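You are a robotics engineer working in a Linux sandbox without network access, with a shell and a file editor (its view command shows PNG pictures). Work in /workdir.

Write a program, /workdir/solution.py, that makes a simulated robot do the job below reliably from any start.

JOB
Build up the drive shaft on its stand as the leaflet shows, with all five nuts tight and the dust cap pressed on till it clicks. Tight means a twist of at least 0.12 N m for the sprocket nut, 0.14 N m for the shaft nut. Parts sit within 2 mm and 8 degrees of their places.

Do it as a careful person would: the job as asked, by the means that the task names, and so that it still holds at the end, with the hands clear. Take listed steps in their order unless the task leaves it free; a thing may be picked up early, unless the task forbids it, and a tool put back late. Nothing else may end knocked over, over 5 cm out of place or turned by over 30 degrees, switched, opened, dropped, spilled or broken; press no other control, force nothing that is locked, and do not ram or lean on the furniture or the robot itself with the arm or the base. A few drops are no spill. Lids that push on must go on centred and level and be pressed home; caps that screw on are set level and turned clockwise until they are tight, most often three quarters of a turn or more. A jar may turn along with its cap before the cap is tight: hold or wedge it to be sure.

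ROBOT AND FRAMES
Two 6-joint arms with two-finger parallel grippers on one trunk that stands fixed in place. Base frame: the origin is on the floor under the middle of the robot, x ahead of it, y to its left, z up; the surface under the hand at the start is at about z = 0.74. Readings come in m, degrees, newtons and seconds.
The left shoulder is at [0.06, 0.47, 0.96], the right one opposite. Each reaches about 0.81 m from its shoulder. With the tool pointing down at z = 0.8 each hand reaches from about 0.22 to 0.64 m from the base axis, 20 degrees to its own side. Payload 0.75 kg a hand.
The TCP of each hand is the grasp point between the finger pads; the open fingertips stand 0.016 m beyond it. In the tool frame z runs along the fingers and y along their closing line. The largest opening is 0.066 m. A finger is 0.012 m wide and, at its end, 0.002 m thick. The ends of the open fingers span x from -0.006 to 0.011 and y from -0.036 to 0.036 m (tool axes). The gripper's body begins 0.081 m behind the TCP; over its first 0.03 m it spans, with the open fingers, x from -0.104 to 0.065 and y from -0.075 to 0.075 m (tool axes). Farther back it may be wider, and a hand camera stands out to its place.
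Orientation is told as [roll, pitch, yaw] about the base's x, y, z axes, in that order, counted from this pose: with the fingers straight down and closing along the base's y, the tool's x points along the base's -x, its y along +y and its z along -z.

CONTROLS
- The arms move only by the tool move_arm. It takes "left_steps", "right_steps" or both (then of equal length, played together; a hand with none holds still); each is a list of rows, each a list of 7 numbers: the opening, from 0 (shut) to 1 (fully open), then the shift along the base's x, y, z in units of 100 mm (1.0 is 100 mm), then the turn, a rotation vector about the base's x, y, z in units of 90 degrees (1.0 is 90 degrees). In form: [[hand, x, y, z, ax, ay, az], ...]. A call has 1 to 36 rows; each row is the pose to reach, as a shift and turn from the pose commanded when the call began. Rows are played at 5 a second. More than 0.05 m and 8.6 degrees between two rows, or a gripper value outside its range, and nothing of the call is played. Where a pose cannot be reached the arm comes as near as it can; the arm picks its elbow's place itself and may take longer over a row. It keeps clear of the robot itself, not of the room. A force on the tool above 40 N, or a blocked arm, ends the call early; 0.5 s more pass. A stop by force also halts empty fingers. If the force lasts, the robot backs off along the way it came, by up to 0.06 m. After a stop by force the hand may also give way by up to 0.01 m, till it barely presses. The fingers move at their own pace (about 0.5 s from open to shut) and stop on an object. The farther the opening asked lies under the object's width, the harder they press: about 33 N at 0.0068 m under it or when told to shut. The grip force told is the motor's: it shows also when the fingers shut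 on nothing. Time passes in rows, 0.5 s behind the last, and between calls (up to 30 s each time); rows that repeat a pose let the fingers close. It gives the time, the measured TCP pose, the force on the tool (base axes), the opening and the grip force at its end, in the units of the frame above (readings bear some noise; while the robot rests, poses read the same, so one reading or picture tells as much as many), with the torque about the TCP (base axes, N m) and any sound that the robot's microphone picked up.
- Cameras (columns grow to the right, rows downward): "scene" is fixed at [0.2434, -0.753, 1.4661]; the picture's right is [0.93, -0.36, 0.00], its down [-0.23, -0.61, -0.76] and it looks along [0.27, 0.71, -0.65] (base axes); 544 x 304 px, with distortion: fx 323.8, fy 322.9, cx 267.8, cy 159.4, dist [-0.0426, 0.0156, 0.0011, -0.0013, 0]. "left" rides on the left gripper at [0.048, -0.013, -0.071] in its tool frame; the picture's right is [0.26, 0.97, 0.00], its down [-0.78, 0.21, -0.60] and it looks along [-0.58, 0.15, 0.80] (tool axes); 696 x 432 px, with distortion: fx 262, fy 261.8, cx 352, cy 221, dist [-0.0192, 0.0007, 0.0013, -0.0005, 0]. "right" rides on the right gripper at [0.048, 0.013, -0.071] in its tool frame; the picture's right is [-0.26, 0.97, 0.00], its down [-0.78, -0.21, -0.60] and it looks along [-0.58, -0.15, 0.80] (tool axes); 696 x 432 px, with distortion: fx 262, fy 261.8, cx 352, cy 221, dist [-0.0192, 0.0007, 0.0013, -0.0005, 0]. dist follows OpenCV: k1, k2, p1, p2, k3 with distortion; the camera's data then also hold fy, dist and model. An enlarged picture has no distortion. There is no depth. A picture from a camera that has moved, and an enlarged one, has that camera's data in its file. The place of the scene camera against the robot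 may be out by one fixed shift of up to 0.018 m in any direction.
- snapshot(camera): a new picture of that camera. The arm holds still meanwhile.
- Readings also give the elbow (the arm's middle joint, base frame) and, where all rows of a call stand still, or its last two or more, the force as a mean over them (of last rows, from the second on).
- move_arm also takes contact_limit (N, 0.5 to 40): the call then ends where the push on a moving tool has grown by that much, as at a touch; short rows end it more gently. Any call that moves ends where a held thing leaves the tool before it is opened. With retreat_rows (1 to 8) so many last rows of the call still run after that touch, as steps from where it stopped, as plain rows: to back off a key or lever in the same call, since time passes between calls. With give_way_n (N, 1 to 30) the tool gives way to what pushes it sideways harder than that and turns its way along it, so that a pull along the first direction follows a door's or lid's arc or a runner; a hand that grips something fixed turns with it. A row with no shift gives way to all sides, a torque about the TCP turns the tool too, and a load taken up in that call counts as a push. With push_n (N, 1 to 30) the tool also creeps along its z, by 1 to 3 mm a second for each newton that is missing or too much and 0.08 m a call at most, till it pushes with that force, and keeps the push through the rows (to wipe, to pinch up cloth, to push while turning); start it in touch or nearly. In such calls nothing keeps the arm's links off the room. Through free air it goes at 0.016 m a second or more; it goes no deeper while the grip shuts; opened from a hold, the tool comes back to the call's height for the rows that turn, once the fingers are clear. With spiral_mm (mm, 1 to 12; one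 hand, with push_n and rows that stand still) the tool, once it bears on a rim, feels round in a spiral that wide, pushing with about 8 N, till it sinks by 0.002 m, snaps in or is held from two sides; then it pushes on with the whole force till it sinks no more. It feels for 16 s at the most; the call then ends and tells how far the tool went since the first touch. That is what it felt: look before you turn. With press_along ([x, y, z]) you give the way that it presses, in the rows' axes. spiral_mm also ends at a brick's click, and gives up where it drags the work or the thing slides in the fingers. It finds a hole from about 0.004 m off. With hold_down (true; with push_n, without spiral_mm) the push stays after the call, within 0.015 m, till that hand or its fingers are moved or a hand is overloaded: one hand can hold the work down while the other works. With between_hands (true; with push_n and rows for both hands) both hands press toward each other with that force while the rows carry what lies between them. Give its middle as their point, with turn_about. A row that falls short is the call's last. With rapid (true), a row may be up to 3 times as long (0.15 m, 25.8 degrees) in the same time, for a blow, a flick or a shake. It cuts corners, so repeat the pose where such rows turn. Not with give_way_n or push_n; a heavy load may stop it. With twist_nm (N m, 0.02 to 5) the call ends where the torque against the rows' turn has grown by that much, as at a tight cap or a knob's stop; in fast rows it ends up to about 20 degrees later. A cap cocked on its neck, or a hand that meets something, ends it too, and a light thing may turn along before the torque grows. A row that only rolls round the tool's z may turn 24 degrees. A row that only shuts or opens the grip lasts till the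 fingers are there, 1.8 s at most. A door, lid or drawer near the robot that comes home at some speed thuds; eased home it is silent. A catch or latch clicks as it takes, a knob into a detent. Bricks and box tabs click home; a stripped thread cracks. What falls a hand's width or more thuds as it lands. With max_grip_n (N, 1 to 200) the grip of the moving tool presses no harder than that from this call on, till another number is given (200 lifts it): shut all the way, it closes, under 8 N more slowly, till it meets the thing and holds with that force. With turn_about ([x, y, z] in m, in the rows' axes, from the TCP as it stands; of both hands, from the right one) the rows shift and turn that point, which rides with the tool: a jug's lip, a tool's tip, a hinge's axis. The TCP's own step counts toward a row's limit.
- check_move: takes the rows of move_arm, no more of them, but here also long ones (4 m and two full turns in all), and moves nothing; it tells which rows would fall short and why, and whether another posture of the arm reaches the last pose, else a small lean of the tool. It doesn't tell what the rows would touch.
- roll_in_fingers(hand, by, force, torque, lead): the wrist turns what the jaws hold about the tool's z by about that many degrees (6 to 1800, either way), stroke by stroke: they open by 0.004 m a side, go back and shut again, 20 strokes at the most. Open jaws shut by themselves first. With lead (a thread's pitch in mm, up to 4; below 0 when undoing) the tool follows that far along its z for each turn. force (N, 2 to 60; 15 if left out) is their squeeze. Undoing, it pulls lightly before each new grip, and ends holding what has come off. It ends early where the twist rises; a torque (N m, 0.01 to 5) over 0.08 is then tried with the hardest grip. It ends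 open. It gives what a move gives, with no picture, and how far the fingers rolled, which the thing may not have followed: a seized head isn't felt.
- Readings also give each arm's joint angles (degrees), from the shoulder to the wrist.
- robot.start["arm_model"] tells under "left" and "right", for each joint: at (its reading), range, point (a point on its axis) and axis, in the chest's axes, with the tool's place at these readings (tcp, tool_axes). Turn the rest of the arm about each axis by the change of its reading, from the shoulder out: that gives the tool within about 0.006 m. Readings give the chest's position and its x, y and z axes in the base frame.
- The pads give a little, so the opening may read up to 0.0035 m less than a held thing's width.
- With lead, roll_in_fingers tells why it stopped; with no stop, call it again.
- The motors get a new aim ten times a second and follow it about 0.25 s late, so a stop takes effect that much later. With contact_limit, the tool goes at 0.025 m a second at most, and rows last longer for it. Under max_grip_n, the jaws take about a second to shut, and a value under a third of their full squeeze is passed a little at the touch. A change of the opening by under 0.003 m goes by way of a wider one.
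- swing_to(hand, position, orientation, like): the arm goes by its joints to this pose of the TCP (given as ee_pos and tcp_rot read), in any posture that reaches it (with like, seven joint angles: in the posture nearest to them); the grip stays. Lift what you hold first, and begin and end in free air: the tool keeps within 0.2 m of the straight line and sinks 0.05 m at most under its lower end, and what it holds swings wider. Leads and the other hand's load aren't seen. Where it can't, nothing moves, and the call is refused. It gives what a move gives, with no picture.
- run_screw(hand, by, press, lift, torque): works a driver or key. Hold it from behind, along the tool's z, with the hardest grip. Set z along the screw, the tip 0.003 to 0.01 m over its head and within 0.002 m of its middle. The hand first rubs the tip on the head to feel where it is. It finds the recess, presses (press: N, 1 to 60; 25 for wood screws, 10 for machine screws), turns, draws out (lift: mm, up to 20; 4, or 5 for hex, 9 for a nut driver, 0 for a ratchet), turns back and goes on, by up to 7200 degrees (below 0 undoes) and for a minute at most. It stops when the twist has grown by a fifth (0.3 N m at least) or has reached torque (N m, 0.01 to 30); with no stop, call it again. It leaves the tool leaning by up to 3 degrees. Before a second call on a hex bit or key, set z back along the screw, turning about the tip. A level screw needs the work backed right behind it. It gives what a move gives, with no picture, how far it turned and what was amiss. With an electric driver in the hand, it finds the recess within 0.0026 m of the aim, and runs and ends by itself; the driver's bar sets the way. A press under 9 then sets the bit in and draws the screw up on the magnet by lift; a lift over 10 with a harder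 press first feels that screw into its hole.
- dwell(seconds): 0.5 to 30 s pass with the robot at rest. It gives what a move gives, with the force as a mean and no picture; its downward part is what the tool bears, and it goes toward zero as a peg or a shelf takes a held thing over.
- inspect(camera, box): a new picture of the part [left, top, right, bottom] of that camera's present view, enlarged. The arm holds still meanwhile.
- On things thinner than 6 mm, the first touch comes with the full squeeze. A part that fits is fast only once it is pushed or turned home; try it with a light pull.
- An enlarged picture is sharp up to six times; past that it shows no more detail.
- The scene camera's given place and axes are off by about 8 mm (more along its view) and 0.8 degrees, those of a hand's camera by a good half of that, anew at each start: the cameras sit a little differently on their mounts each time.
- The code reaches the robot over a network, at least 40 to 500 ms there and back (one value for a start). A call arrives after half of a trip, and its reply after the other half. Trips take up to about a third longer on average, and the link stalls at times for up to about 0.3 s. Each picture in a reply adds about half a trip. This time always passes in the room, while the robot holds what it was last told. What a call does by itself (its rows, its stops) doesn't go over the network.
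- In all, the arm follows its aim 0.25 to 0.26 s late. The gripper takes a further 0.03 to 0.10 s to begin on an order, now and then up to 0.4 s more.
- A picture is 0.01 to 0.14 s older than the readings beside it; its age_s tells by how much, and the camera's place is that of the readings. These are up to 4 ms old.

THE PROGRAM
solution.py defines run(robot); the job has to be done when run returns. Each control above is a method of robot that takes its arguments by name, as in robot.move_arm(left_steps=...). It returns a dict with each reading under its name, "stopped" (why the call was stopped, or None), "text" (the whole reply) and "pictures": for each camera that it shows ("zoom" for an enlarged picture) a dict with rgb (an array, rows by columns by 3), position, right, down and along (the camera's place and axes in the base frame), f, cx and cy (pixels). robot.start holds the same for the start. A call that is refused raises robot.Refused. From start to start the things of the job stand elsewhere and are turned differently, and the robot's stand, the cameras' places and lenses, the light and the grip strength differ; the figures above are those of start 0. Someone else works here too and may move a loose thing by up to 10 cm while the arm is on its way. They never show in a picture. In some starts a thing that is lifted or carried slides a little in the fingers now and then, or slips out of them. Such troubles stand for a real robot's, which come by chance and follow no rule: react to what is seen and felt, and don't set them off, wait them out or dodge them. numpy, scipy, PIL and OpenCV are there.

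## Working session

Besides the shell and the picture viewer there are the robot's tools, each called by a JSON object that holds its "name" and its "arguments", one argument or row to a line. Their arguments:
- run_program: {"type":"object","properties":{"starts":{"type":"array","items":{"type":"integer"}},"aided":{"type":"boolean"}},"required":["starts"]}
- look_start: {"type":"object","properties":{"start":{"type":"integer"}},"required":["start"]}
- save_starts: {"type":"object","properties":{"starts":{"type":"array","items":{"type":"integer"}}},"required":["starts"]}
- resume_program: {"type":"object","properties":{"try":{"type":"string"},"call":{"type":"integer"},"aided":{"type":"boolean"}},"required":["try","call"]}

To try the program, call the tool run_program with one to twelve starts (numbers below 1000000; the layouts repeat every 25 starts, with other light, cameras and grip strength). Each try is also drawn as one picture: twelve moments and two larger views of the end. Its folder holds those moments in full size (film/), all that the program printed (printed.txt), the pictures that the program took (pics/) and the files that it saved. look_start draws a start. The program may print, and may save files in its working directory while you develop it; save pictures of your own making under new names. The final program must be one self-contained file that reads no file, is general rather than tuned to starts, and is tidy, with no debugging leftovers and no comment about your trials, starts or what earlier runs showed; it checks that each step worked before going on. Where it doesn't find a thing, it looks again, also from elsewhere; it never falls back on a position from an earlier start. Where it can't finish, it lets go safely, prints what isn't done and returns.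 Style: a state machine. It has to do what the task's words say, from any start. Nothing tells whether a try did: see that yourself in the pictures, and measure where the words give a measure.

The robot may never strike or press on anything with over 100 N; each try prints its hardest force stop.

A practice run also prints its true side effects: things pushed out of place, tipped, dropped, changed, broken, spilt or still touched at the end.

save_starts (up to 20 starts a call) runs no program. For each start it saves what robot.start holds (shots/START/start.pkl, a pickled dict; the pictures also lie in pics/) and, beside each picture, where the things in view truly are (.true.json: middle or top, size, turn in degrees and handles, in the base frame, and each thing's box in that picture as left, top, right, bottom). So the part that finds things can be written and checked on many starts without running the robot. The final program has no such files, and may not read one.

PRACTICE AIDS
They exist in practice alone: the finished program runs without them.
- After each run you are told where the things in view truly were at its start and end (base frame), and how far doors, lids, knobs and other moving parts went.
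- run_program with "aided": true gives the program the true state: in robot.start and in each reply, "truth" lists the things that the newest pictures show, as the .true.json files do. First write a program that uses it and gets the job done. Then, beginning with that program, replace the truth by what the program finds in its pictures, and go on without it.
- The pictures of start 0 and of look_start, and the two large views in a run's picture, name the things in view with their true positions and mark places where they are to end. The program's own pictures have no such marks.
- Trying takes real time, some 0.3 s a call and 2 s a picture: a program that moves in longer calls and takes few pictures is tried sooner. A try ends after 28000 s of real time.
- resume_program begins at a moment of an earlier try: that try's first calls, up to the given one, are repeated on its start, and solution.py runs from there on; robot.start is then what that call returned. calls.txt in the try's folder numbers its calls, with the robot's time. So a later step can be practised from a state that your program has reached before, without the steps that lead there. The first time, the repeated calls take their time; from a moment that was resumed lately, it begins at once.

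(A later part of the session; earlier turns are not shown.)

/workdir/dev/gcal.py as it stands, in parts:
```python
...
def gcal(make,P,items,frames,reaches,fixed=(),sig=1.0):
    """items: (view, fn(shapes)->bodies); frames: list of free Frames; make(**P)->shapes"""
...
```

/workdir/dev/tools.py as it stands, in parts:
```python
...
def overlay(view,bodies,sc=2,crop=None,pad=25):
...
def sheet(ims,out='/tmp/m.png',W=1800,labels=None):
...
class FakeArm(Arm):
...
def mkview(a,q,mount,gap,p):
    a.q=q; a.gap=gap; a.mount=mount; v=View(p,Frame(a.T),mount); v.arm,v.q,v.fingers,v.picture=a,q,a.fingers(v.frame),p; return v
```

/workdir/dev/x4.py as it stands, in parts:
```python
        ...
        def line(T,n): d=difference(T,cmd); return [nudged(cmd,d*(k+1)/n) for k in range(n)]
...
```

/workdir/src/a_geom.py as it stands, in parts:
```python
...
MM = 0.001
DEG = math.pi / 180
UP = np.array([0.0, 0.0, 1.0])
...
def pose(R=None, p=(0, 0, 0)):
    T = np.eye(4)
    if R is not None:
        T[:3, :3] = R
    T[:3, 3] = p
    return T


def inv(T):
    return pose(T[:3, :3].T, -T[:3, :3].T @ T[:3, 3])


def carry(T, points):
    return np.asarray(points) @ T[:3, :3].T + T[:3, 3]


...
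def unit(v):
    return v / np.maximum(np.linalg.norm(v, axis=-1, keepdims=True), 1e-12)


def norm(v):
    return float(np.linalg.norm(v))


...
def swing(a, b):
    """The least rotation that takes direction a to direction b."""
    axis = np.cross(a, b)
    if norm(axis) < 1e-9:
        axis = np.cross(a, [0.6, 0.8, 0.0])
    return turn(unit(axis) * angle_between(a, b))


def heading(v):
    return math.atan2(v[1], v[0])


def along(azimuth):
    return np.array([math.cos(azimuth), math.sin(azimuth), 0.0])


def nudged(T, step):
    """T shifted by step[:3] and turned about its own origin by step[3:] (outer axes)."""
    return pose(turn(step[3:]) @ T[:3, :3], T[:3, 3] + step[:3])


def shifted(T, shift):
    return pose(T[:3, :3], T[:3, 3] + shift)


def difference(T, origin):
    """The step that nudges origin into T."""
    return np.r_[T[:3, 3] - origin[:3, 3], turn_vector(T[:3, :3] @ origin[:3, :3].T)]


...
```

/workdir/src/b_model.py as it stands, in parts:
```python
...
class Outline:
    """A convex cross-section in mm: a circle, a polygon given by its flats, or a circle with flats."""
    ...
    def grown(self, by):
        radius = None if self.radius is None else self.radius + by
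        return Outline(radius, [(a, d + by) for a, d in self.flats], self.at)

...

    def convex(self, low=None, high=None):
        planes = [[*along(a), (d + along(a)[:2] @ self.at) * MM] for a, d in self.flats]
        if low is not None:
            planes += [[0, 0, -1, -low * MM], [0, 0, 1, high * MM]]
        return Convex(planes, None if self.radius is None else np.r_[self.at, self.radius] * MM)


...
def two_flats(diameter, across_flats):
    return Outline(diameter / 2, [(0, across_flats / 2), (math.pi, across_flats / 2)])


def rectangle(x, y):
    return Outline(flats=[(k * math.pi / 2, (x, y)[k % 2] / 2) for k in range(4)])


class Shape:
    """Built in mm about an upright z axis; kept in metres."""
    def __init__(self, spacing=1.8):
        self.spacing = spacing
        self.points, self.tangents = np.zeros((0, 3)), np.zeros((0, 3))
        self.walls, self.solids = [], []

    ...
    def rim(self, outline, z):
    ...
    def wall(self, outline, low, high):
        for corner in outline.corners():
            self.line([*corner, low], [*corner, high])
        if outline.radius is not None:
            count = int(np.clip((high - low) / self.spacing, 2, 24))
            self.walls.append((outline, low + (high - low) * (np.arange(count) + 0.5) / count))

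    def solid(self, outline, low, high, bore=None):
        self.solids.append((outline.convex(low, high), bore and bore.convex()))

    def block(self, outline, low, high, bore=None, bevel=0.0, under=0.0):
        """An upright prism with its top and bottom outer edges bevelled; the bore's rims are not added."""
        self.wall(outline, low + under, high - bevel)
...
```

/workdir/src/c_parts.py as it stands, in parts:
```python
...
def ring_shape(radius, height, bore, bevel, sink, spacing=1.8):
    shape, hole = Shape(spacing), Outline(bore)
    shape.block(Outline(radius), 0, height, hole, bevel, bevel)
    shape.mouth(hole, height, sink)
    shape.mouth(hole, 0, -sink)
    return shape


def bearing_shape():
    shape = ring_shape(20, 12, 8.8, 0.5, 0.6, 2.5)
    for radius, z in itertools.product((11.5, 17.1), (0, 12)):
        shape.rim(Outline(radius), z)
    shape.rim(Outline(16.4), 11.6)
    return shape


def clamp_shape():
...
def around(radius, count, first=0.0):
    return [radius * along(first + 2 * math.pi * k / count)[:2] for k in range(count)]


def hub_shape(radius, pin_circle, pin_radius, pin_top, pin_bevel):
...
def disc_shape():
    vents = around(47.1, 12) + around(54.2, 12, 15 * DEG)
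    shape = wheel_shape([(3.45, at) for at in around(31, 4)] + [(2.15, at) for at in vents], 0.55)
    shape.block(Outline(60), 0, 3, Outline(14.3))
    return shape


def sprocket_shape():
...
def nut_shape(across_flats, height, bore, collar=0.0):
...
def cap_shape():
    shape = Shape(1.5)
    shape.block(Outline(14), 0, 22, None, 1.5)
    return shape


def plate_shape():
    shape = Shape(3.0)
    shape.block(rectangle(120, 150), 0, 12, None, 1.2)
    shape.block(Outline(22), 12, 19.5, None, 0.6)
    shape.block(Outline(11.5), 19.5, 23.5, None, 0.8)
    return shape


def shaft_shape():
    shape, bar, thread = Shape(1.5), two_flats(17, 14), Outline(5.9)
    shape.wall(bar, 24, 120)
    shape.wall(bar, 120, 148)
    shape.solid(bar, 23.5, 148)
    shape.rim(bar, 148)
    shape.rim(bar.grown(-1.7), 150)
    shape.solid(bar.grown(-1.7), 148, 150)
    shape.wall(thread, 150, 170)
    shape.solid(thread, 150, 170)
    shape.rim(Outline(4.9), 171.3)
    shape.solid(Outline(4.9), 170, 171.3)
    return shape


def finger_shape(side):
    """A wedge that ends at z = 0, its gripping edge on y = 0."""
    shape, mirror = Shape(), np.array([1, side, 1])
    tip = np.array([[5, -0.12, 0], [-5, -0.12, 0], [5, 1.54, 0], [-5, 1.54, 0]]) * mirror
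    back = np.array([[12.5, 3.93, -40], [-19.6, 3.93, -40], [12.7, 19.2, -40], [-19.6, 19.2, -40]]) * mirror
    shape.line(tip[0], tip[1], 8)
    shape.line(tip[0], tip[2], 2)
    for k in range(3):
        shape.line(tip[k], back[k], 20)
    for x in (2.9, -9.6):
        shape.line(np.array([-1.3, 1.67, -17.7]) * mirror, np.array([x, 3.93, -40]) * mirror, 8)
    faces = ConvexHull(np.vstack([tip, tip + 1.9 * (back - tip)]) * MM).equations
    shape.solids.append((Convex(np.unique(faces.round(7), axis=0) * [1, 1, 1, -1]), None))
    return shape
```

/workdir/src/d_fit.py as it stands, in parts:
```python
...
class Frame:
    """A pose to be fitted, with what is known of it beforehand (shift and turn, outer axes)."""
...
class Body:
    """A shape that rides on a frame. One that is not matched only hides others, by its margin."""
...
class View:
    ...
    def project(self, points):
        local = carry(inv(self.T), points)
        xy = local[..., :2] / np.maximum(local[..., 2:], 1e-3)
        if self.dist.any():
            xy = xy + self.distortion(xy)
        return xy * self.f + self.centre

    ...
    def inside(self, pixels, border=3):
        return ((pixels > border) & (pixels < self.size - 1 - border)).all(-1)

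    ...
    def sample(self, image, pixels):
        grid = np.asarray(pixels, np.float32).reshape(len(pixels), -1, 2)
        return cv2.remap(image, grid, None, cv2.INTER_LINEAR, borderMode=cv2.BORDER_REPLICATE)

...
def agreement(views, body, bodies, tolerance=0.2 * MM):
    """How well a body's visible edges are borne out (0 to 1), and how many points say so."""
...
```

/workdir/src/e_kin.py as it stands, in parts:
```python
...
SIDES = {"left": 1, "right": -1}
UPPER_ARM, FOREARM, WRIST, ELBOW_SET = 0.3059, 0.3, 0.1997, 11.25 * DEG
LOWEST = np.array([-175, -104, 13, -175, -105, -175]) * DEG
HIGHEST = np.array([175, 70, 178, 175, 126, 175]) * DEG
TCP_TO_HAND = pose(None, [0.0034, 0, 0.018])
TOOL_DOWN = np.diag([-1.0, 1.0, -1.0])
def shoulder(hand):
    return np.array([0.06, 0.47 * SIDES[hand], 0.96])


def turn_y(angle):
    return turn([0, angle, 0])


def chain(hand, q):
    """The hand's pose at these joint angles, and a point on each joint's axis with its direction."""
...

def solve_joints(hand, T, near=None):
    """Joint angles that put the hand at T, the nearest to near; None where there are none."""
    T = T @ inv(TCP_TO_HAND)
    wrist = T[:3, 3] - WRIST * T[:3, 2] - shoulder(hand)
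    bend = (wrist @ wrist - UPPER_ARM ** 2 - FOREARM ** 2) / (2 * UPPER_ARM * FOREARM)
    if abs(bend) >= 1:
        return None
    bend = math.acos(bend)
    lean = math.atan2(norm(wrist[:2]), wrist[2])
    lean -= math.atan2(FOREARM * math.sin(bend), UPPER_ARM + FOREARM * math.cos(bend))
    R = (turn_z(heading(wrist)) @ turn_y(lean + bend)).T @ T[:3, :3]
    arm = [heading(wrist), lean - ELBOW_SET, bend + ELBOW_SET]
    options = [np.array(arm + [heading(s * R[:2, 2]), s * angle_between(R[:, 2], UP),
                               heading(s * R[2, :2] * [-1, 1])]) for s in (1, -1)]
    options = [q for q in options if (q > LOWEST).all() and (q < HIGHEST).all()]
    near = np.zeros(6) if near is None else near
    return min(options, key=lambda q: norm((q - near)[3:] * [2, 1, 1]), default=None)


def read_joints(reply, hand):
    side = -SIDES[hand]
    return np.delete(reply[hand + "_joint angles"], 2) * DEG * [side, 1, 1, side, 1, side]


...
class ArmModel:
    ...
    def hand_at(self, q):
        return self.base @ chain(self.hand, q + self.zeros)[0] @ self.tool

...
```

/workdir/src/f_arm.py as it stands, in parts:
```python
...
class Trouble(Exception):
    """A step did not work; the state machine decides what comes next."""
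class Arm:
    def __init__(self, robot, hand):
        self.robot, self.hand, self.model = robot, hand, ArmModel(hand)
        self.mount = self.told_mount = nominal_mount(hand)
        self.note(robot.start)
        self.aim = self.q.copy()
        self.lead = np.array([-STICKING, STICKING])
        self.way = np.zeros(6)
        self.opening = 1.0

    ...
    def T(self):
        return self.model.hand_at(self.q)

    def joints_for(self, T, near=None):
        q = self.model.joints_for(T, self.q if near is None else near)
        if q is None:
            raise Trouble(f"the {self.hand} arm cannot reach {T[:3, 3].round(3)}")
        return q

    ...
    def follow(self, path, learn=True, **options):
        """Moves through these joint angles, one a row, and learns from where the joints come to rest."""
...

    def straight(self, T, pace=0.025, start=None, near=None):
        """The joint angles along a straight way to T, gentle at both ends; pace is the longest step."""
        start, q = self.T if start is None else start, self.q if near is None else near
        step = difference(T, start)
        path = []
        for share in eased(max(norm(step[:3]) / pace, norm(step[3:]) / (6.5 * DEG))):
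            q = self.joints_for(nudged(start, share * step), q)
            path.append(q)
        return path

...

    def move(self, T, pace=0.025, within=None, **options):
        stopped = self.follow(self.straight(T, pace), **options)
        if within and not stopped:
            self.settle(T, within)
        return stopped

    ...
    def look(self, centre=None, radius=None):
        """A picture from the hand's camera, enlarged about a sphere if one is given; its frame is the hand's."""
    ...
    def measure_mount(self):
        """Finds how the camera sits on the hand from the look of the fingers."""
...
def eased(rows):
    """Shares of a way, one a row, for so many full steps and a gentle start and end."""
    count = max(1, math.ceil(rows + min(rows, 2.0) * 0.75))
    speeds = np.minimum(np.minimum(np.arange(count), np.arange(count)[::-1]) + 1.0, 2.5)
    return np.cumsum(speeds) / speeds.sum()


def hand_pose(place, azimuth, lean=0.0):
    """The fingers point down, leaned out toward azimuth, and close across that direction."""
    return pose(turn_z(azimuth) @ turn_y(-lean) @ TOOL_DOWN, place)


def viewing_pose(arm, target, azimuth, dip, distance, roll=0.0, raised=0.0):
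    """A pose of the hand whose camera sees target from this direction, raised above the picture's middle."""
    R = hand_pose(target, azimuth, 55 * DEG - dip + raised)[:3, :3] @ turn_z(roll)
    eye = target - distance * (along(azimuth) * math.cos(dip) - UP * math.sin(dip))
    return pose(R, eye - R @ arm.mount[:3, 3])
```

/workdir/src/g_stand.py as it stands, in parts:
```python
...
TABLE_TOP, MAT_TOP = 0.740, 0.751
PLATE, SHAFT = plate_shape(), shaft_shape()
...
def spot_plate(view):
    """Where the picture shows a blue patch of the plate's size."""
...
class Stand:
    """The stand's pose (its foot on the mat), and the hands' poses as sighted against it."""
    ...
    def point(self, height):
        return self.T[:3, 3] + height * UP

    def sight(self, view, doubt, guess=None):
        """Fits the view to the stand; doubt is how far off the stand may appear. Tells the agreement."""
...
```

View /tmp/m.png

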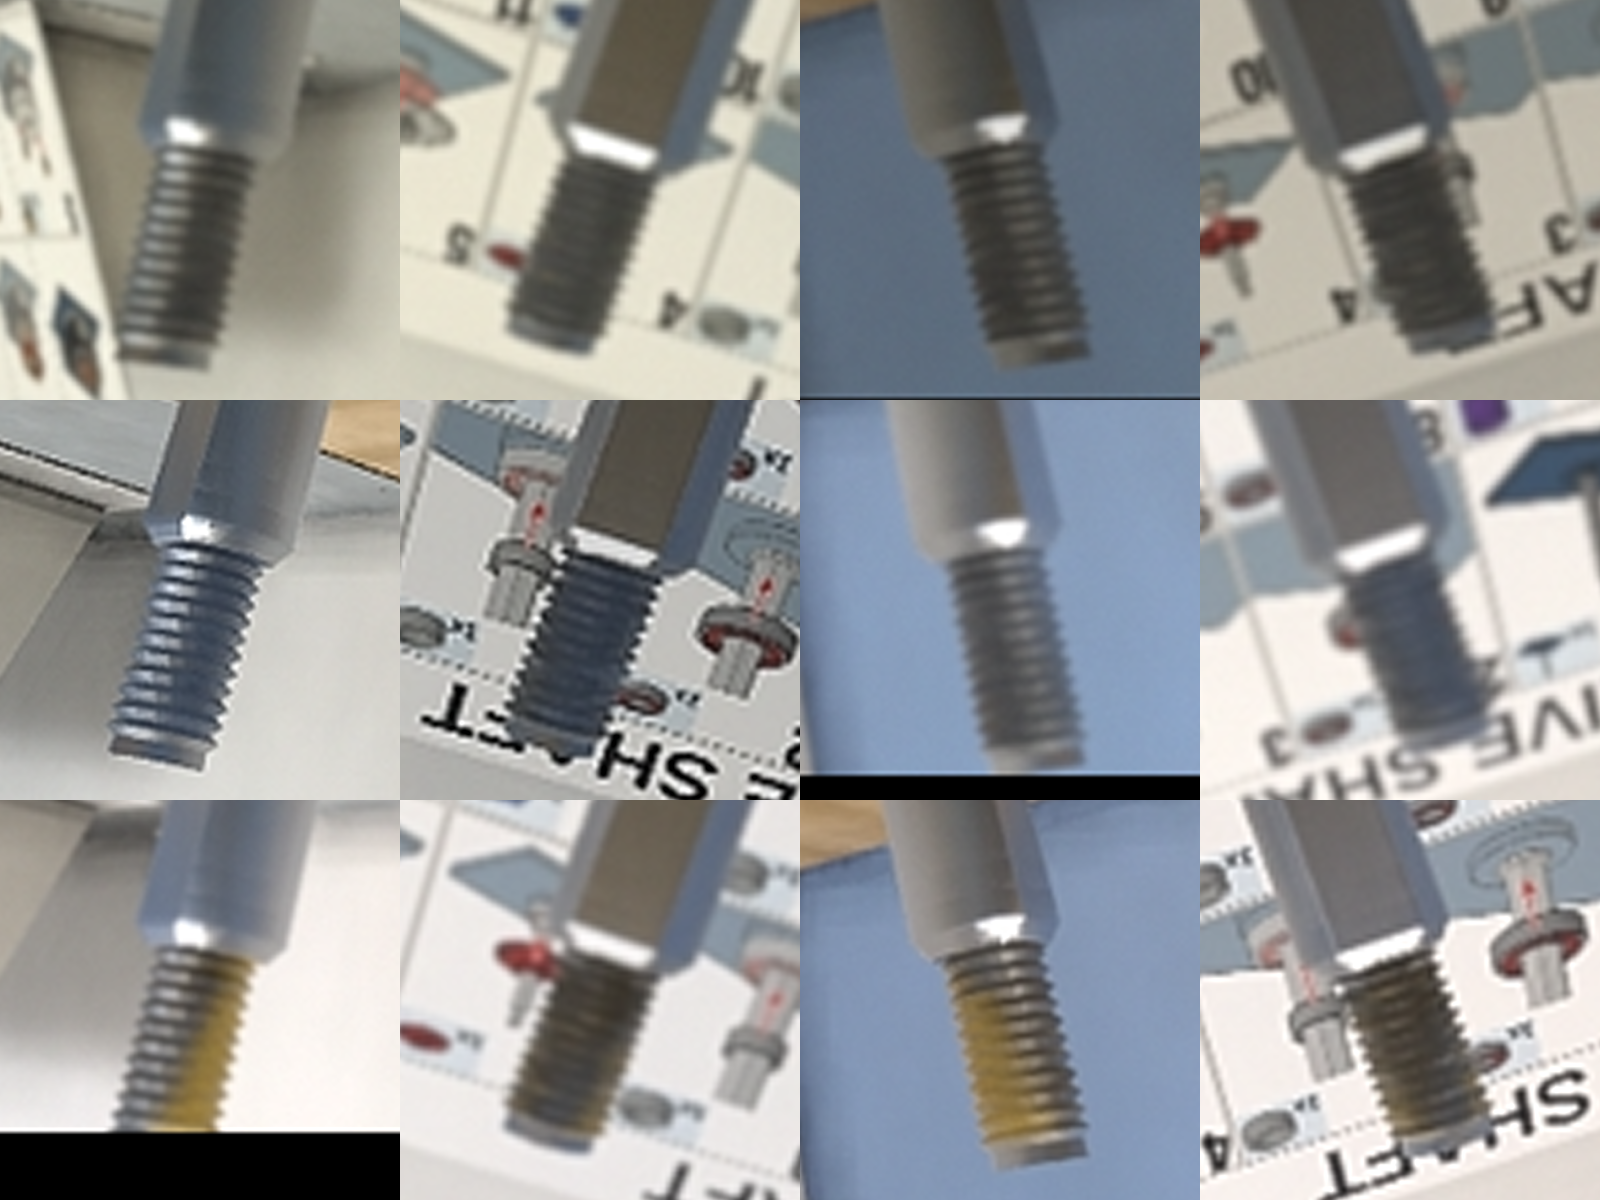

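```bash
cd /workdir && cat > /tmp/t4.py <<'E'
exec(open('/workdir/dev/gcal.py').read())
def make(X,Y,H,bv,br,bh,bb,cr,ch,cb,D,F,sh,st,tp,tr,th,tt,tq):
    p=Shape(3.0); p.block(rectangle(X,Y),0,H,None,bv); p.block(Outline(br),H,bh,None,bb); p.block(Outline(cr),bh,ch,None,cb)
    s,bar,thread=Shape(1.5),two_flats(D,F),Outline(tr)
    s.wall(bar,24,120); s.wall(bar,120,sh); s.solid(bar,ch,sh); s.rim(bar,sh); s.rim(bar.grown(-tp),st); s.solid(bar.grown(-tp),sh,st)
    s.wall(thread,st,th); s.solid(thread,st,th); s.rim(Outline(tq),tt); s.solid(Outline(tq),th,tt)
    return p,s
P=dict(X=120,Y=150,H=12,bv=1.2,br=22,bh=19.5,bb=.6,cr=11.5,ch=23.5,cb=.8,D=17,F=14,sh=148,st=150,tp=1.7,tr=5.7,th=170,tt=171.3,tq=4.9)
items=[];frames=[]
for s in (0,1,4):
  log,err,ST=pickle.load(open(f'runs/015_start{s}/log.pkl','rb')); arms={h:FakeArm(h,e) for h,e in err.items()}
  for l in log:
    if l[5]!='gauge': continue
    v=mkview(arms[l[0]],*l[1:5]); f=Frame(ST,.001,.3*DEG); frames.append(f)
    items.append((v,lambda S,f=f,v=v:[Body(S[0],f),Body(S[1],f)]+v.fingers))
P=gcal(make,P,items,frames,np.array([2,1.5,1,.8,.6,.6])*MM,sig=.7)
S=make(**P); print([ [round(agreement([v],b,fn(S),.4*MM)[0],2) for b in fn(S)[:2]] for v,fn in items])
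sheet([overlay(items[k][0],items[k][1](S),2,True) for k in (10,14,12)])
E
time python3 /tmp/t4.py
```

```text
{'X': (119.78, 0.09), 'Y': (149.58, 0.1), 'H': (11.28, 0.06), 'bv': (0.05, 0.02), 'br': (21.69, 0.03), 'bh': (18.9, 0.07), 'bb': (-0.08, 0.03), 'cr': (11.58, 0.04), 'ch': (23.01, 0.08), 'cb': (-0.02, 0.04), 'D': (16.6, 0.03), 'F': (13.67, 0.04), 'sh': (148.1, 0.11), 'st': (150.45, 0.11), 'tp': (1.71, 0.1), 'tr': (5.13, 0.03), 'th': (170.0, 0.7), 'tt': (171.54, 0.11), 'tq': (4.63, 0.11)}
[[0.5, 0.44], [0.49, 0.36], [0.54, 0.45], [0.52, 0.46], [0.43, 0.59], [0.48, 0.46], [0.48, 0.38], [0.56, 0.48], [0.47, 0.46], [0.43, 0.57], [0.54, 0.53], [0.52, 0.42], [0.6, 0.51], [0.57, 0.54], [0.46, 0.61], [0.5, 0.44], [0.49, 0.42], [0.57, 0.47], [0.51, 0.43], [0.42, 0.53], [0.53, 0.49], [0.48, 0.4], [0.57, 0.5], [0.55, 0.52], [0.45, 0.56], [0.55, 0.51], [0.5, 0.48], [0.61, 0.5], [0.54, 0.51], [0.45, 0.57]]
real	0m4.987s
user	0m6.297s
sys	0m0.351s
```

```bash
cd /workdir && python3 - <<'E'
p='src/c_parts.py'; s=open(p).read()
a=s.index('def plate_shape'); b=s.index('def finger_shape')
s=s[:a]+'''def plate_shape():
    shape = Shape(3.0)
    shape.block(rectangle(119.8, 149.6), 0, 11.3)
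    shape.block(Outline(21.7), 11.3, 18.9)
    shape.block(Outline(11.6), 18.9, 23.0)
    return shape


def shaft_shape():
    shape, bar, thread = Shape(1.5), two_flats(16.7, 13.7), Outline(5.2)
    shape.wall(bar, 24, 120)
    shape.wall(bar, 120, 148)
    shape.solid(bar, 23, 148.1)
    shape.rim(bar, 148.1)
    shape.rim(bar.grown(-1.7), 150.4)
    shape.solid(bar.grown(-1.7), 148.1, 150.4)
    shape.wall(thread, 151, 171)
    shape.solid(thread, 150.4, 171.5)
    shape.rim(Outline(4.7), 171.5)
    return shape


'''+s[b:]
open(p,'w').write(s)
E
cat > /tmp/t5.py <<'E'
exec(open('/workdir/dev/tools.py').read())
ims=[]
for s in (0,1,4):
  log,err,ST=pickle.load(open(f'runs/015_start{s}/log.pkl','rb')); arms={h:FakeArm(h,e) for h,e in err.items()}
  acc=0;W=1e-9
  for l in log:
    if l[5]!='wide': continue
    v=mkview(arms[l[0]],*l[1:5]); g=np.dstack(np.meshgrid(np.arange(-.3,.3,.001),np.arange(-.5,.5,.001),[0],indexing='ij')); P=carry(ST,g); px=v.project(P)
    c=v.sample(v.rgb,px).astype(float); w=v.inside(px)*(c.max(2)>55)/np.linalg.norm(P-v.T[:3,3],axis=2)**12; acc=acc+c*w[...,None]; W=W+w
  im=(acc/W[...,None]).astype(np.uint8)
  for k in range(0,600,100): cv2.line(im,(0,k),(1000,k),(255,255,255),1)
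  for k in range(0,1000,100): cv2.line(im,(k,0),(k,600),(255,255,255),1)
  ims.append(np.ascontiguousarray(im.transpose(1,0,2)[::-1]))
sheet(ims)
E
python3 /tmp/t5.py
```

```text
(no output)
```

View /tmp/m.png

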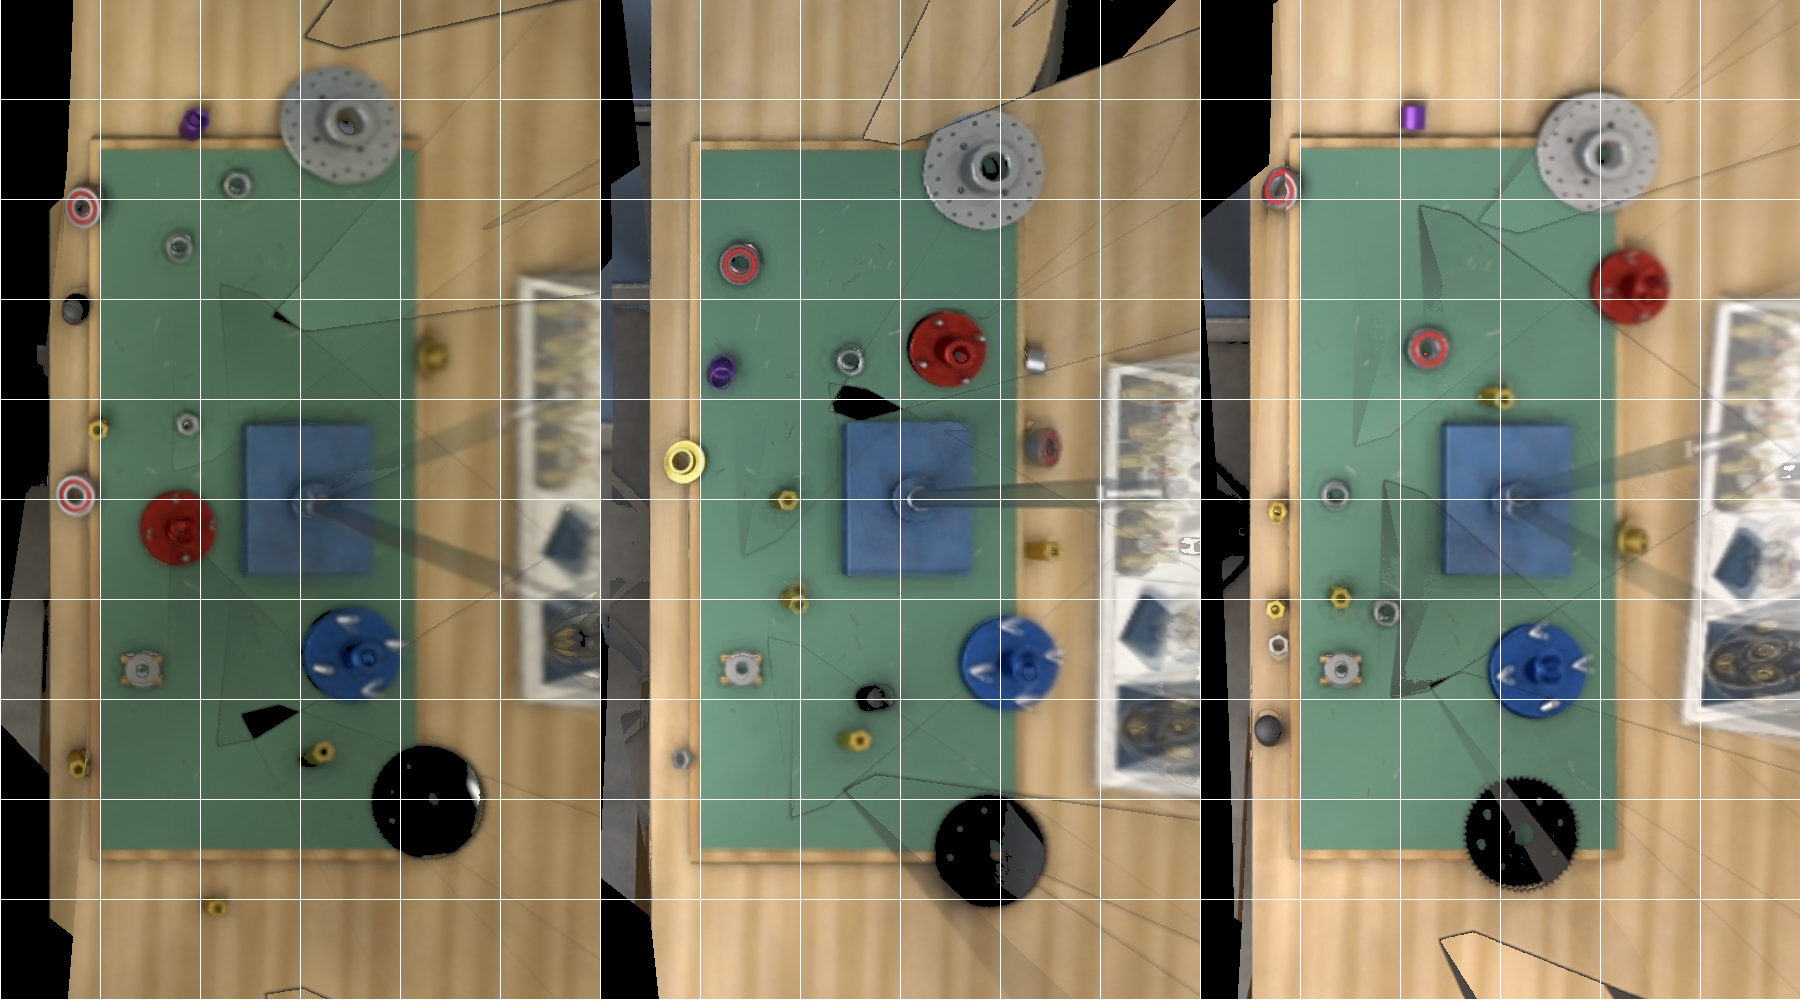

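```bash
cd /workdir && cat > /tmp/t6.py <<'E'
exec(open('/workdir/dev/gcal.py').read())
def make(x0,x1,y0,y1,m0,m1,n0,n1,zb,zt):
    s=Shape(3.0); B=Outline(flats=[(0,x1),(math.pi/2,y1),(math.pi,-x0),(1.5*math.pi,-y0)]); s.block(B,zt,zb)
    M=Outline(flats=[(0,m1),(math.pi/2,n1),(math.pi,-m0),(1.5*math.pi,-n0)]); s.rim(M,0); return s
P=dict(x0=-210,x1=122,y0=-360,y1=360,m0=-200,m1=115,n0=-350,n1=350,zb=-1,zt=-11)
for s in (0,1,4):
  log,err,ST=pickle.load(open(f'runs/015_start{s}/log.pkl','rb')); arms={h:FakeArm(h,e) for h,e in err.items()}; items=[]
  for l in log:
    if l[5] not in('gauge','wide'): continue
    v=mkview(arms[l[0]],*l[1:5]); f=Frame(ST)
    items.append((v,lambda S,f=f,v=v:[Body(S,f)]+v.fingers))
  gcal(make,P,items,[],np.array([5,3,2,1.5])*MM,sig=3)
for s in range(12):
    T={}
    for c in ('scene','left','right'):
        for t in json.load(open(f'/workdir/shots/{s}/pics/000_{c}.true.json'))['things']: T[(t['name'],tuple(t['centre']))]=t
    w=[t for t in T.values() if 'washer' in t['name']][0]['centre']
    print(s,w,[(t['name'][:12],t['tilt'],round(t['centre'][0]-w[0]-.16,3),round(t['centre'][1]-w[1]-.17,3)) for t in T.values() if t['tilt']>3])
E
python3 /tmp/t6.py
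```

```text
{'x0': (-209.78, 0.14), 'x1': (121.75, 0.29), 'y0': (-359.49, 0.24), 'y1': (359.83, 0.24), 'm0': (-200.62, 0.16), 'm1': (114.89, 0.17), 'n0': (-346.83, 0.32), 'n1': (347.06, 0.29), 'zb': (-5.97, 0.19), 'zt': (-6.97, 1.72)}
{'x0': (-209.58, 0.11), 'x1': (130.05, 0.24), 'y0': (-360.0, 0.22), 'y1': (360.25, 0.24), 'm0': (-200.69, 0.15), 'm1': (114.95, 0.18), 'n0': (-347.62, 0.3), 'n1': (348.79, 0.34), 'zb': (-7.3, 0.17), 'zt': (-7.35, 0.17)}
{'x0': (-210.16, 0.11), 'x1': (130.2, 0.32), 'y0': (-360.56, 0.35), 'y1': (360.5, 0.25), 'm0': (-201.1, 0.15), 'm1': (114.92, 0.18), 'n0': (-350.32, 0.4), 'n1': (347.97, 0.32), 'zb': (-7.22, 0.2), 'zt': (-8.51, 1.66)}
0 [0.34, -0.159, 0.76] [('ball bearing', 21, -0.223, 0.004), ('brake disc', 8, 0.043, 0.376), ('clamp plate', 27, 0.135, 0.142), ('long spacer', 31, -0.107, 0.374), ('ball bearing', 30, -0.215, 0.292)]
1 [0.34, -0.059, 0.76] [('ball bearing', 20, 0.144, 0.052), ('short spacer', 39, 0.138, 0.136), ('clamp plate', 24, -0.218, 0.038), ('shaft nut', 43, -0.217, -0.26)]
2 [0.34, -0.159, 0.76] [('ball bearing', 23, -0.219, 0.143), ('brake disc', 9, 0.047, 0.368)]
3 [0.34, -0.209, 0.76] [('clamp plate', 25, 0.137, 0.052), ('sprocket nut', 91, -0.109, -0.382), ('sprocket nut', 91, -0.234, -0.33)]
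4 [0.34, -0.209, 0.76] [('clamp plate', 27, 0.134, -0.042), ('long spacer', 90, -0.087, 0.38), ('ball bearing', 25, -0.218, 0.309)]
5 [0.34, -0.159, 0.76] [('ball bearing', 19, -0.226, 0.172), ('red disc hub', 15, 0.138, 0.024), ('sprocket nut', 91, 0.154, -0.089)]
6 [0.34, -0.159, 0.76] [('red disc hub', 13, 0.145, 0.088), ('short spacer', 34, -0.219, 0.17)]
7 [0.39, -0.109, 0.76] [('ball bearing', 21, -0.222, 0.188), ('long spacer', 90, 0.16, 0.177), ('chain sprock', 6, -0.015, -0.401)]
8 [0.39, -0.059, 0.76] [('ball bearing', 17, -0.228, 0.124), ('long spacer', 31, -0.153, 0.374)]
9 [0.34, -0.159, 0.76] [('ball bearing', 20, -0.223, 0.153), ('blue sprocke', 11, 0.143, -0.083)]
10 [0.34, -0.159, 0.76] [('brake disc', 8, 0.051, 0.379), ('long spacer', 90, -0.239, 0.065)]
11 [0.34, -0.159, 0.76] [('short spacer', 39, -0.218, -0.072), ('red disc hub', 15, 0.139, 0.061), ('chain sprock', 9, 0.046, -0.376)]
```

```bash
cd /workdir
python3 - <<'E'
p='/workdir/src/b_model.py'; s=open(p).read()
s=s.replace('''    def convex(self, low=None, high=None):''','''    def bounds(self):
        """Radius and half widths along x and y of what lies about the outline's own middle."""
        if self.radius is not None:
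            return [self.radius] * 3
        corners = self.corners() - self.at
        return [np.linalg.norm(corners, axis=1).max(), *np.abs(corners).max(0)]

    def convex(self, low=None, high=None):''')
s=s.replace("self.walls, self.solids = [], []","self.walls, self.solids, self.hulls = [], [], []")
s=s.replace('''        self.solids.append((outline.convex(low, high), bore and bore.convex()))
''','''        self.solids.append((outline.convex(low, high), bore and bore.convex()))
        self.hulls.append((pose(None, np.r_[outline.at, (low + high) / 2] * MM),
                           np.r_[outline.bounds(), (high - low) / 2] * MM))
''')
open(p,'w').write(s)
E
cat > src/h_space.py <<'E'


# ----------------------------------------------------------------------------
# Keeping clear: points on the robot against boxes and drums in the room
# ----------------------------------------------------------------------------

def box(low, high, T=np.eye(4)):
    """An obstacle: its pose, and its radius and half widths."""
    low, high = np.array(low, float), np.array(high, float)
    return T @ pose(None, (low + high) / 2), np.r_[9.0, (high - low) / 2]


def rod(a, b, radius):
    return pose(swing(UP, unit(b - a)), (a + b) / 2), np.array([radius] * 3 + [norm(b - a) / 2 + radius / 2])


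def obstacles_of(shape, T):
    return [(T @ place, size) for place, size in shape.hulls]


def skin(low, high, step):
    """Points over the faces of a box."""
    grid = np.array(list(itertools.product(*(np.linspace(a, b, math.ceil((b - a) / step) + 1)
                                             for a, b in zip(low, high)))))
    return grid[((grid == low) | (grid == high)).any(1)]


def skin_of(shape):
    """Points on a shape's outer rims."""
    points = []
    for place, (radius, _, _, half) in shape.hulls:
        count = max(6, round(radius / (1.5 * MM)))
        points += [place[:3, 3] + [*at, z] for at in around(radius, count) for z in (-half, half)]
    return np.array(points)


RAIL = np.array([[-32, -78, -118], [27, 78, -78]]) * MM
CAMERA = np.array([[25, -32, -108], [66, 32, -82]]) * MM
MOTOR = np.array([[-44, -26, -240], [27, 26, -110]]) * MM
BRACKET = np.array([[-112, -26, -152], [-40, 26, -106]]) * MM


def hand_skin():
    bracket = skin(*BRACKET, 13 * MM)
    bracket = bracket[bracket[:, 2] == BRACKET[1, 2]] - np.outer(
        bracket[bracket[:, 2] == BRACKET[1, 2], 0] - BRACKET[0, 0], [0, 0, 0.33])
    return np.vstack([skin(*RAIL, 20 * MM), skin(*CAMERA, 16 * MM), skin(*MOTOR, 27 * MM),
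                      bracket, bracket - [0, 0, 0.02], bracket[bracket[:, 0] < -0.09] - [0, 0, 0.045]])


def finger_skin():
    points = []
    for back in (0, 3, 6, 10, 15, 21, 28, 36, 45, 55, 66, 78):
        wide = min(back, 66)
        across = np.linspace(-5 - 0.365 * wide, 5 + 0.19 * back, 4 if back < 40 else 5)
        points += [[x, y, -back] for x in across for y in (0.1 * back, 1.6 + 0.44 * back)]
    return np.array(points) * MM


HAND_SKIN, FINGER_SKIN = hand_skin(), finger_skin()


def fingers_skin(gap):
    one = FINGER_SKIN + [0, gap / 2, 0]
    return np.vstack([one, one * [1, -1, 1]])


def forearm_skin(hand, q):
    _, (_, _, elbow, wrist, _, _), _ = chain(hand, q)
    across = swing(UP, unit(wrist - elbow))
    ring = np.array([[*at, 0] for at in around(0.035, 6)]) @ across.T
    return (np.linspace(wrist, elbow, 9)[:, None] + ring).reshape(-1, 3)


def arm_obstacles(arm, q=None):
    q = arm.q if q is None else q
    T, (_, base, elbow, wrist, _, _) = arm.model.hand_at(q), chain(arm.hand, q + arm.model.zeros)[1]
    wide = arm.gap / 2
    return [rod(base, elbow, 0.05), rod(elbow, wrist, 0.04), *(box(*part, T) for part in (RAIL, CAMERA, MOTOR, BRACKET)),
            box([-0.03, -wide - 0.036, -0.08], [0.02, wide + 0.036, -0.035], T),
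            box([-0.018, -wide - 0.017, -0.035], [0.012, wide + 0.017, 0], T)]


class Space:
    def __init__(self, obstacles):
        self.back = np.array([inv(T) for T, _ in obstacles])
        self.size = np.array([size for _, size in obstacles])

    def distances(self, points, which=slice(None)):
        back, size = self.back[which], self.size[which, None]
        local = np.abs(points @ back[:, :3, :3].transpose(0, 2, 1) + back[:, None, :3, 3])
        flat = np.maximum(np.hypot(local[..., 0], local[..., 1]) - size[..., 0],
                          (local[..., :2] - size[..., 1:3]).max(-1))
        tall = local[..., 2] - size[..., 3]
        return np.where((flat > 0) & (tall > 0), np.hypot(flat, tall), np.maximum(flat, tall))

    def clearance(self, points, enough=0.05):
        """The least distance from these points to an obstacle, told up to enough."""
        middle = (points.min(0) + points.max(0)) / 2
        near = self.distances(middle[None])[:, 0] < norm(points.max(0) - middle) + enough
        return min(float(self.distances(points, near).min()), enough) if near.any() else enough

    def room(self, arm, q, gap, load=None, enough=0.05):
        """The clearance of the arm at q: that of the fingers with their load, and that of the rest."""
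        T = arm.model.hand_at(q)
        tips = fingers_skin(gap) if load is None else np.vstack([fingers_skin(gap), load])
        rest = min(self.clearance(carry(T, HAND_SKIN), enough),
                   self.clearance(forearm_skin(arm.hand, q + arm.model.zeros), enough))
        return self.clearance(carry(T, tips), enough), rest


def find_way(space, arm, goal, load=None, margin=0.025):
    """Joint angles to pass through on the way to goal, with the arm clear all along."""
    def room(q):
        return min(space.room(arm, q, arm.gap, load, margin))

    ends = [(q, arm.model.hand_at(q), room(q)) for q in (arm.q, goal)]

    def clear(a, b):
        size = difference(arm.model.hand_at(b), arm.model.hand_at(a))
        count = math.ceil(max(norm(size[:3]) + 0.2 * norm(size[3:]), 0.4 * np.abs(b - a).max()) / 0.018) + 1
        for share in sorted((np.arange(count) + 1) / count, key=lambda share: abs(share - 0.5)):
            q = a + share * (b - a)
            place = arm.model.hand_at(q)[:3, 3]
            needed = min(margin, *(0.8 * had + 0.25 * norm(place - T[:3, 3]) for _, T, had in ends))
            if room(q) < needed:
                return False
        return True

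    def raised(q, T, rise):
        for back in (0, 0.4, 0.9):
            inward = unit((shoulder(arm.hand) - T[:3, 3]) * [1, 1, 0])
            higher = easy_joints(arm, shifted(T, rise * (UP + back * inward)), q)
            if higher is not None:
                return [higher]
        return []

    rises = [0, 0.05, 0.11, 0.19]
    stops = [[raised(q, T, rise) if rise else [] for rise in rises] for q, T, _ in ends]
    ways = [stops[0][i] + stops[1][j] for i, j in sorted(itertools.product(range(4), repeat=2), key=sum)]
    lofty = [np.array([q[0], -10 * DEG, 105 * DEG, *q[3:]]) for q in (arm.q, goal)]
    ways += [stops[0][i] + middle + stops[1][j] for middle in (lofty[:1], lofty[1:], lofty)
             for i, j in sorted(itertools.product(range(4), repeat=2), key=sum)]
    known = {}
    for way in ways:
        corners = [arm.q, *way, goal]
        for a, b in zip(corners, corners[1:]):
            if (id(a), id(b)) not in known:
                known[id(a), id(b)] = clear(a, b)
            if not known[id(a), id(b)]:
                break
        else:
            return corners[1:]
    return None


def easy_joints(arm, T, near=None):
    """Joint angles for T that keep away from the stretched elbow, the straight wrist and the stops."""
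    q = arm.model.joints_for(T, np.array([0, 0, 0, 0, 1.0, 0]) if near is None else near, bent=True)
    if q is None or q[2] < 30 * DEG or q[4] < 13 * DEG:
        return None
    return q if (q > LOWEST + 5 * DEG).all() and (q < HIGHEST - 5 * DEG).all() else None
E
```

```text
(no output)
```

```bash
cd /workdir && python3 - <<'E'
p='src/e_kin.py'; s=open(p).read()
s=s.replace('''def solve_joints(hand, T, near=None):
    """Joint angles that put the hand at T, the nearest to near; None where there are none."""''','''def solve_joints(hand, T):
    """Joint angles that put the hand at T with the wrist bent forward; None where there are none."""''')
a=s.index("    arm = [heading(wrist)"); b=s.index("def read_joints")
s=s[:a]+'''    q = np.array([heading(wrist), lean - ELBOW_SET, bend + ELBOW_SET,
                  heading(R[:2, 2]), math.acos(min(R[2, 2], 1)), heading(R[2, :2] * [-1, 1])])
    return q if (q > LOWEST).all() and (q < HIGHEST).all() else None


'''+s[b:]
a=s.index("    def joints_for")
s=s[:a]+'''    def joints_for(self, T):
        q = solve_joints(self.hand, inv(self.base) @ T @ inv(self.tool))
        return None if q is None else q - self.zeros

    def easy_joints(self, T):
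        """Joint angles for T that keep away from the stretched elbow, the straight wrist and the stops."""
        q = self.joints_for(T)
        return q if q is not None and (q > EASY_LOWEST).all() and (q < EASY_HIGHEST).all() else None
'''
s=s.replace("TCP_TO_HAND = pose","EASY_LOWEST = np.array([-160, -90, 32, -160, 14, -165]) * DEG\nEASY_HIGHEST = np.array([160, 66, 150, 160, 118, 165]) * DEG\nTCP_TO_HAND = pose")
open(p,'w').write(s)
p='src/f_arm.py'; s=open(p).read()
s=s.replace("def joints_for(self, T, near=None):","def joints_for(self, T):").replace("self.model.joints_for(T, self.q if near is None else near)","self.model.joints_for(T)")
a=s.index("    def straight"); b=s.index("    def move(")
s=s[:a]+'''    def straight(self, T, pace=0.025, start=None):
        """The joint angles along a straight way to T, gentle at both ends; pace is the longest step."""
        start = self.T if start is None else start
        step = difference(T, start)
        shares = eased(max(norm(step[:3]) / pace, norm(step[3:]) / (6.5 * DEG)))
        return [self.joints_for(nudged(start, share * step)) for share in shares]

    def sweep(self, corners):
        """The joint angles along turns of all joints from corner to corner."""
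        path, start = [], self.q
        for q in corners:
            size = difference(chain(self.hand, q)[0], chain(self.hand, start)[0])
            rows = max(norm(size[:3]) / 0.04, norm(size[3:]) / (8 * DEG), np.abs(q - start).max() / (12 * DEG))
            path += [start + share * (q - start) for share in eased(rows)]
            start = q
        return path

'''+s[b:]
open(p,'w').write(s)
p='src/h_space.py'; s=open(p).read()
s=s[:s.index("\n\ndef easy_joints")]
s=s.replace("easy_joints(arm, shifted(T, rise * (UP + back * inward)), q)","arm.model.easy_joints(shifted(T, rise * (UP + back * inward)))").replace("def raised(q, T, rise)","def raised(T, rise)").replace("raised(q, T, rise) if","raised(T, rise) if").replace("for rise in rises] for q, T, _ in ends]","for rise in rises] for _, T, _ in ends]")
open(p,'w').write(s)
E
cat > src/i_cell.py <<'E'


# ----------------------------------------------------------------------------
# What is known of the workplace, and moving about in it
# ----------------------------------------------------------------------------

class Kind:
    """A sort of part. Fingers take it across width, with their ends above floor (mm).

    period is the turn after which it looks the same (None if round); faces says that
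    the fingers need flats, reversible that either end may be up.
    """

    def __init__(self, name, shape, width, floor, period=None, faces=False, reversible=False):
        self.name, self.shape, self.width, self.floor = name, shape, width * MM, floor * MM
        self.period, self.faces, self.reversible = period and period * DEG, faces, reversible
        self.skin = skin_of(shape)
        self.height, self.radius = self.skin[:, 2].max(), np.hypot(*self.skin[:, :2].T).max()


BEARING = Kind("ball bearing", bearing_shape(), 40, 0, reversible=True)
SHORT_SPACER = Kind("short spacer", ring_shape(12.5, 12, 8.8, 0.5, 0.8), 25, 0, reversible=True)
LONG_SPACER = Kind("long spacer", ring_shape(12.5, 22, 8.8, 0.5, 0.8), 25, 5, reversible=True)
DISC_HUB = Kind("red disc hub", hub_shape(37, 31, 3, 13.5, 1.2), 28, 7.5, 180)
DISC = Kind("brake disc", disc_shape(), 46, 3, 90)
CLAMP = Kind("clamp plate", clamp_shape(), 25.6, 2.5)
SPROCKET_HUB = Kind("blue sprocket hub", hub_shape(47, 38, 4, 21, 1), 28, 7.5, 180)
SPROCKET = Kind("chain sprocket", sprocket_shape(), 46, 3, 90)
SPROCKET_NUT = Kind("sprocket nut", nut_shape(17.3, 25, 4.4, 4.6), 17.3, 11, 60, faces=True)
WASHER = Kind("shaft washer", ring_shape(17, 3, 6.4, 0.4, 0), 34, -4, reversible=True)
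SHAFT_NUT = Kind("shaft nut", nut_shape(19, 10, 6.4), 19, -0.5, 60, faces=True, reversible=True)
CAP = Kind("dust cap", cap_shape(), 28, 6)

BOARD = np.array([[-0.21, -0.36, -0.011], [0.13, 0.36, 0.0]])
GAUGING = [(-65, 30, 0.21, 0, 0), (-80, 15, 0.32, -10, 20), (-50, 45, 0.28, -60, 0),
           (-25, 30, 0.33, 60, 15), (-5, 20, 0.21, -10, 15)]


class Part:
    def __init__(self, kind, T):
        self.kind, self.T, self.mounted = kind, T, False

    @property
    def centre(self):
        return carry(self.T, self.kind.height / 2 * UP)


class Cell:
    def __init__(self, robot):
        self.robot = robot
        self.arms = {hand: Arm(robot, hand) for hand in SIDES}
        self.stand = Stand(self.arms)
        self.parts = []

    def other(self, arm):
        return next(other for other in self.arms.values() if other is not arm)

    def fixtures(self):
        stand = self.stand.T
        leaflet = stand @ pose(turn_y(15 * DEG), [0.183, 0, TABLE_TOP - MAT_TOP])
        return [box([-1, -2, 0], [2, 2, TABLE_TOP]), box([-1, -0.3, 0], [0.11, 0.3, 2]), box(*BOARD, stand),
                box([0, -0.33, 0], [0.2, 0.28, 0.35], leaflet),
                *obstacles_of(PLATE, stand), *obstacles_of(SHAFT, stand)]

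    def space(self, arm=None, without=None):
        """The obstacles: the fixtures, the parts but one, and the arm that is not this one."""
        obstacles = self.fixtures() + (arm_obstacles(self.other(arm)) if arm else [])
        for part in self.parts:
            if part is not without and not any(each.held is part for each in self.arms.values()):
                obstacles += obstacles_of(part.kind.shape, part.T)
        return Space(obstacles)

    def scenery(self, without=None):
        """The stand and the parts at rest as bodies that only hide others."""
        rest = Frame(np.eye(4))
        bodies = [Body(body.shape, rest, body.T, False, 0.7 * MM) for body in self.stand.bodies()]
        return bodies + [Body(part.kind.shape, rest, part.T, False, 0.7 * MM) for part in self.parts
                         if part is not without and not any(each.held is part for each in self.arms.values())]

    def travel(self, arm, T):
        goal = arm.joints_for(T)
        load = carry(arm.hold, arm.held.kind.skin) if arm.held else None
        way = find_way(self.space(arm), arm, goal, load)
        if way is None and not self.parked(self.other(arm)):
            self.park(self.other(arm))
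            way = find_way(self.space(arm), arm, goal, load)
        if way is None:
            raise Trouble(f"no clear way for the {arm.hand} arm")
        stopped = arm.follow(arm.sweep(way))
        if stopped:
            raise Trouble(f"the {arm.hand} arm was stopped on its way: {stopped}")

    def parked(self, arm):
        return norm(arm.T[:3, 3] - own_side(arm, *PARKING)[:3, 3]) < 0.04

    def park(self, arm):
        if not self.parked(arm):
            way = find_way(self.space(arm), arm, arm.joints_for(own_side(arm, *PARKING)))
            if way is None or arm.follow(arm.sweep(way)):
                raise Trouble(f"the {arm.hand} arm cannot draw back")


PARKING = (0.27, 0.56, 1.05, 10, 0)


def own_side(arm, x, y, z, azimuth, lean):
    """A pose given for the left hand (angles in degrees), mirrored for the right one."""
    side = SIDES[arm.hand]
    return hand_pose([x, y * side, z], azimuth * side * DEG, lean * DEG)


def calibrate(cell):
    """Finds the stand and measures the errors of both arms on it. Returns the wide views taken."""
    stand, views = cell.stand, []
    for arm in cell.arms.values():
        arm.follow(arm.sweep([arm.joints_for(own_side(arm, *PARKING))]))
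        arm.measure_mount()
    for arm in cell.arms.values():
        side = SIDES[arm.hand]
        arm.follow(arm.sweep([arm.joints_for(own_side(arm, 0.30, 0.10, 1.0, -20, 0))]))
        view = arm.look()
        stand.sight(view, 25 * MM, pose(None, spot_plate(view)))
        for k, (azimuth, dip, distance, roll, raised) in enumerate(GAUGING):
            cell.travel(arm, viewing_pose(arm, stand.point(0.07), azimuth * side * DEG, dip * DEG, distance,
                                          roll * side * DEG, raised * DEG))
            stand.sight(arm.look(stand.point(0.07), 0.125), 20 * MM if k < 2 else 8 * MM)
        cell.park(arm)
    return views
E
sed -i 's/        self.opening = 1.0$/        self.opening = 1.0\n        self.held, self.hold = None, None/' src/f_arm.py
cat > /tmp/t7.py <<'E'
exec(open('/workdir/dev/tools.py').read())
import time
log,err,ST=pickle.load(open(f'runs/015_start0/log.pkl','rb'))
c=Cell.__new__(Cell); c.arms={h:FakeArm(h,e) for h,e in err.items()}; c.stand=Stand(c.arms); c.stand.T=ST; c.parts=[]
for a in c.arms.values(): a.held=None; a.q=a.joints_for(own_side(a,*PARKING)); print(a.q/DEG)
print(len(HAND_SKIN),len(FINGER_SKIN))
for arm in c.arms.values():
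  side=SIDES[arm.hand]; arm.q=arm.joints_for(own_side(arm,.3,.1,1,-20,0))
  for T in [viewing_pose(arm,c.stand.point(0.07), azimuth * side * DEG, dip * DEG, distance,roll * side * DEG, raised * DEG) for azimuth, dip, distance, roll, raised in GAUGING]+[own_side(arm,*PARKING)]:
    t=time.time(); q=arm.joints_for(T); sp=c.space(arm); w=find_way(sp,arm,q); print(len(w),np.round(sp.room(arm,q,.066),3),round(time.time()-t,3)); arm.q=q
E
python3 /tmp/t7.py
```

```text
[ 22.82  -23.868 111.918  -1.447  93.096  10.844]
[-24.043 -24.018 112.294   0.835  95.501 -17.7  ]
314 104
1 [0.05 0.05] 0.019
1 [0.05 0.05] 0.016
1 [0.05 0.05] 0.029Traceback (most recent call last):
  File "/tmp/t7.py", line 10, in <module>
    t=time.time(); q=arm.joints_for(T); sp=c.space(arm); w=find_way(sp,arm,q); print(len(w),np.round(sp.room(arm,q,.066),3),round(time.time()-t,3)); arm.q=q
                                                                                     ~~~^^^
TypeError: object of type 'NoneType' has no len()
```

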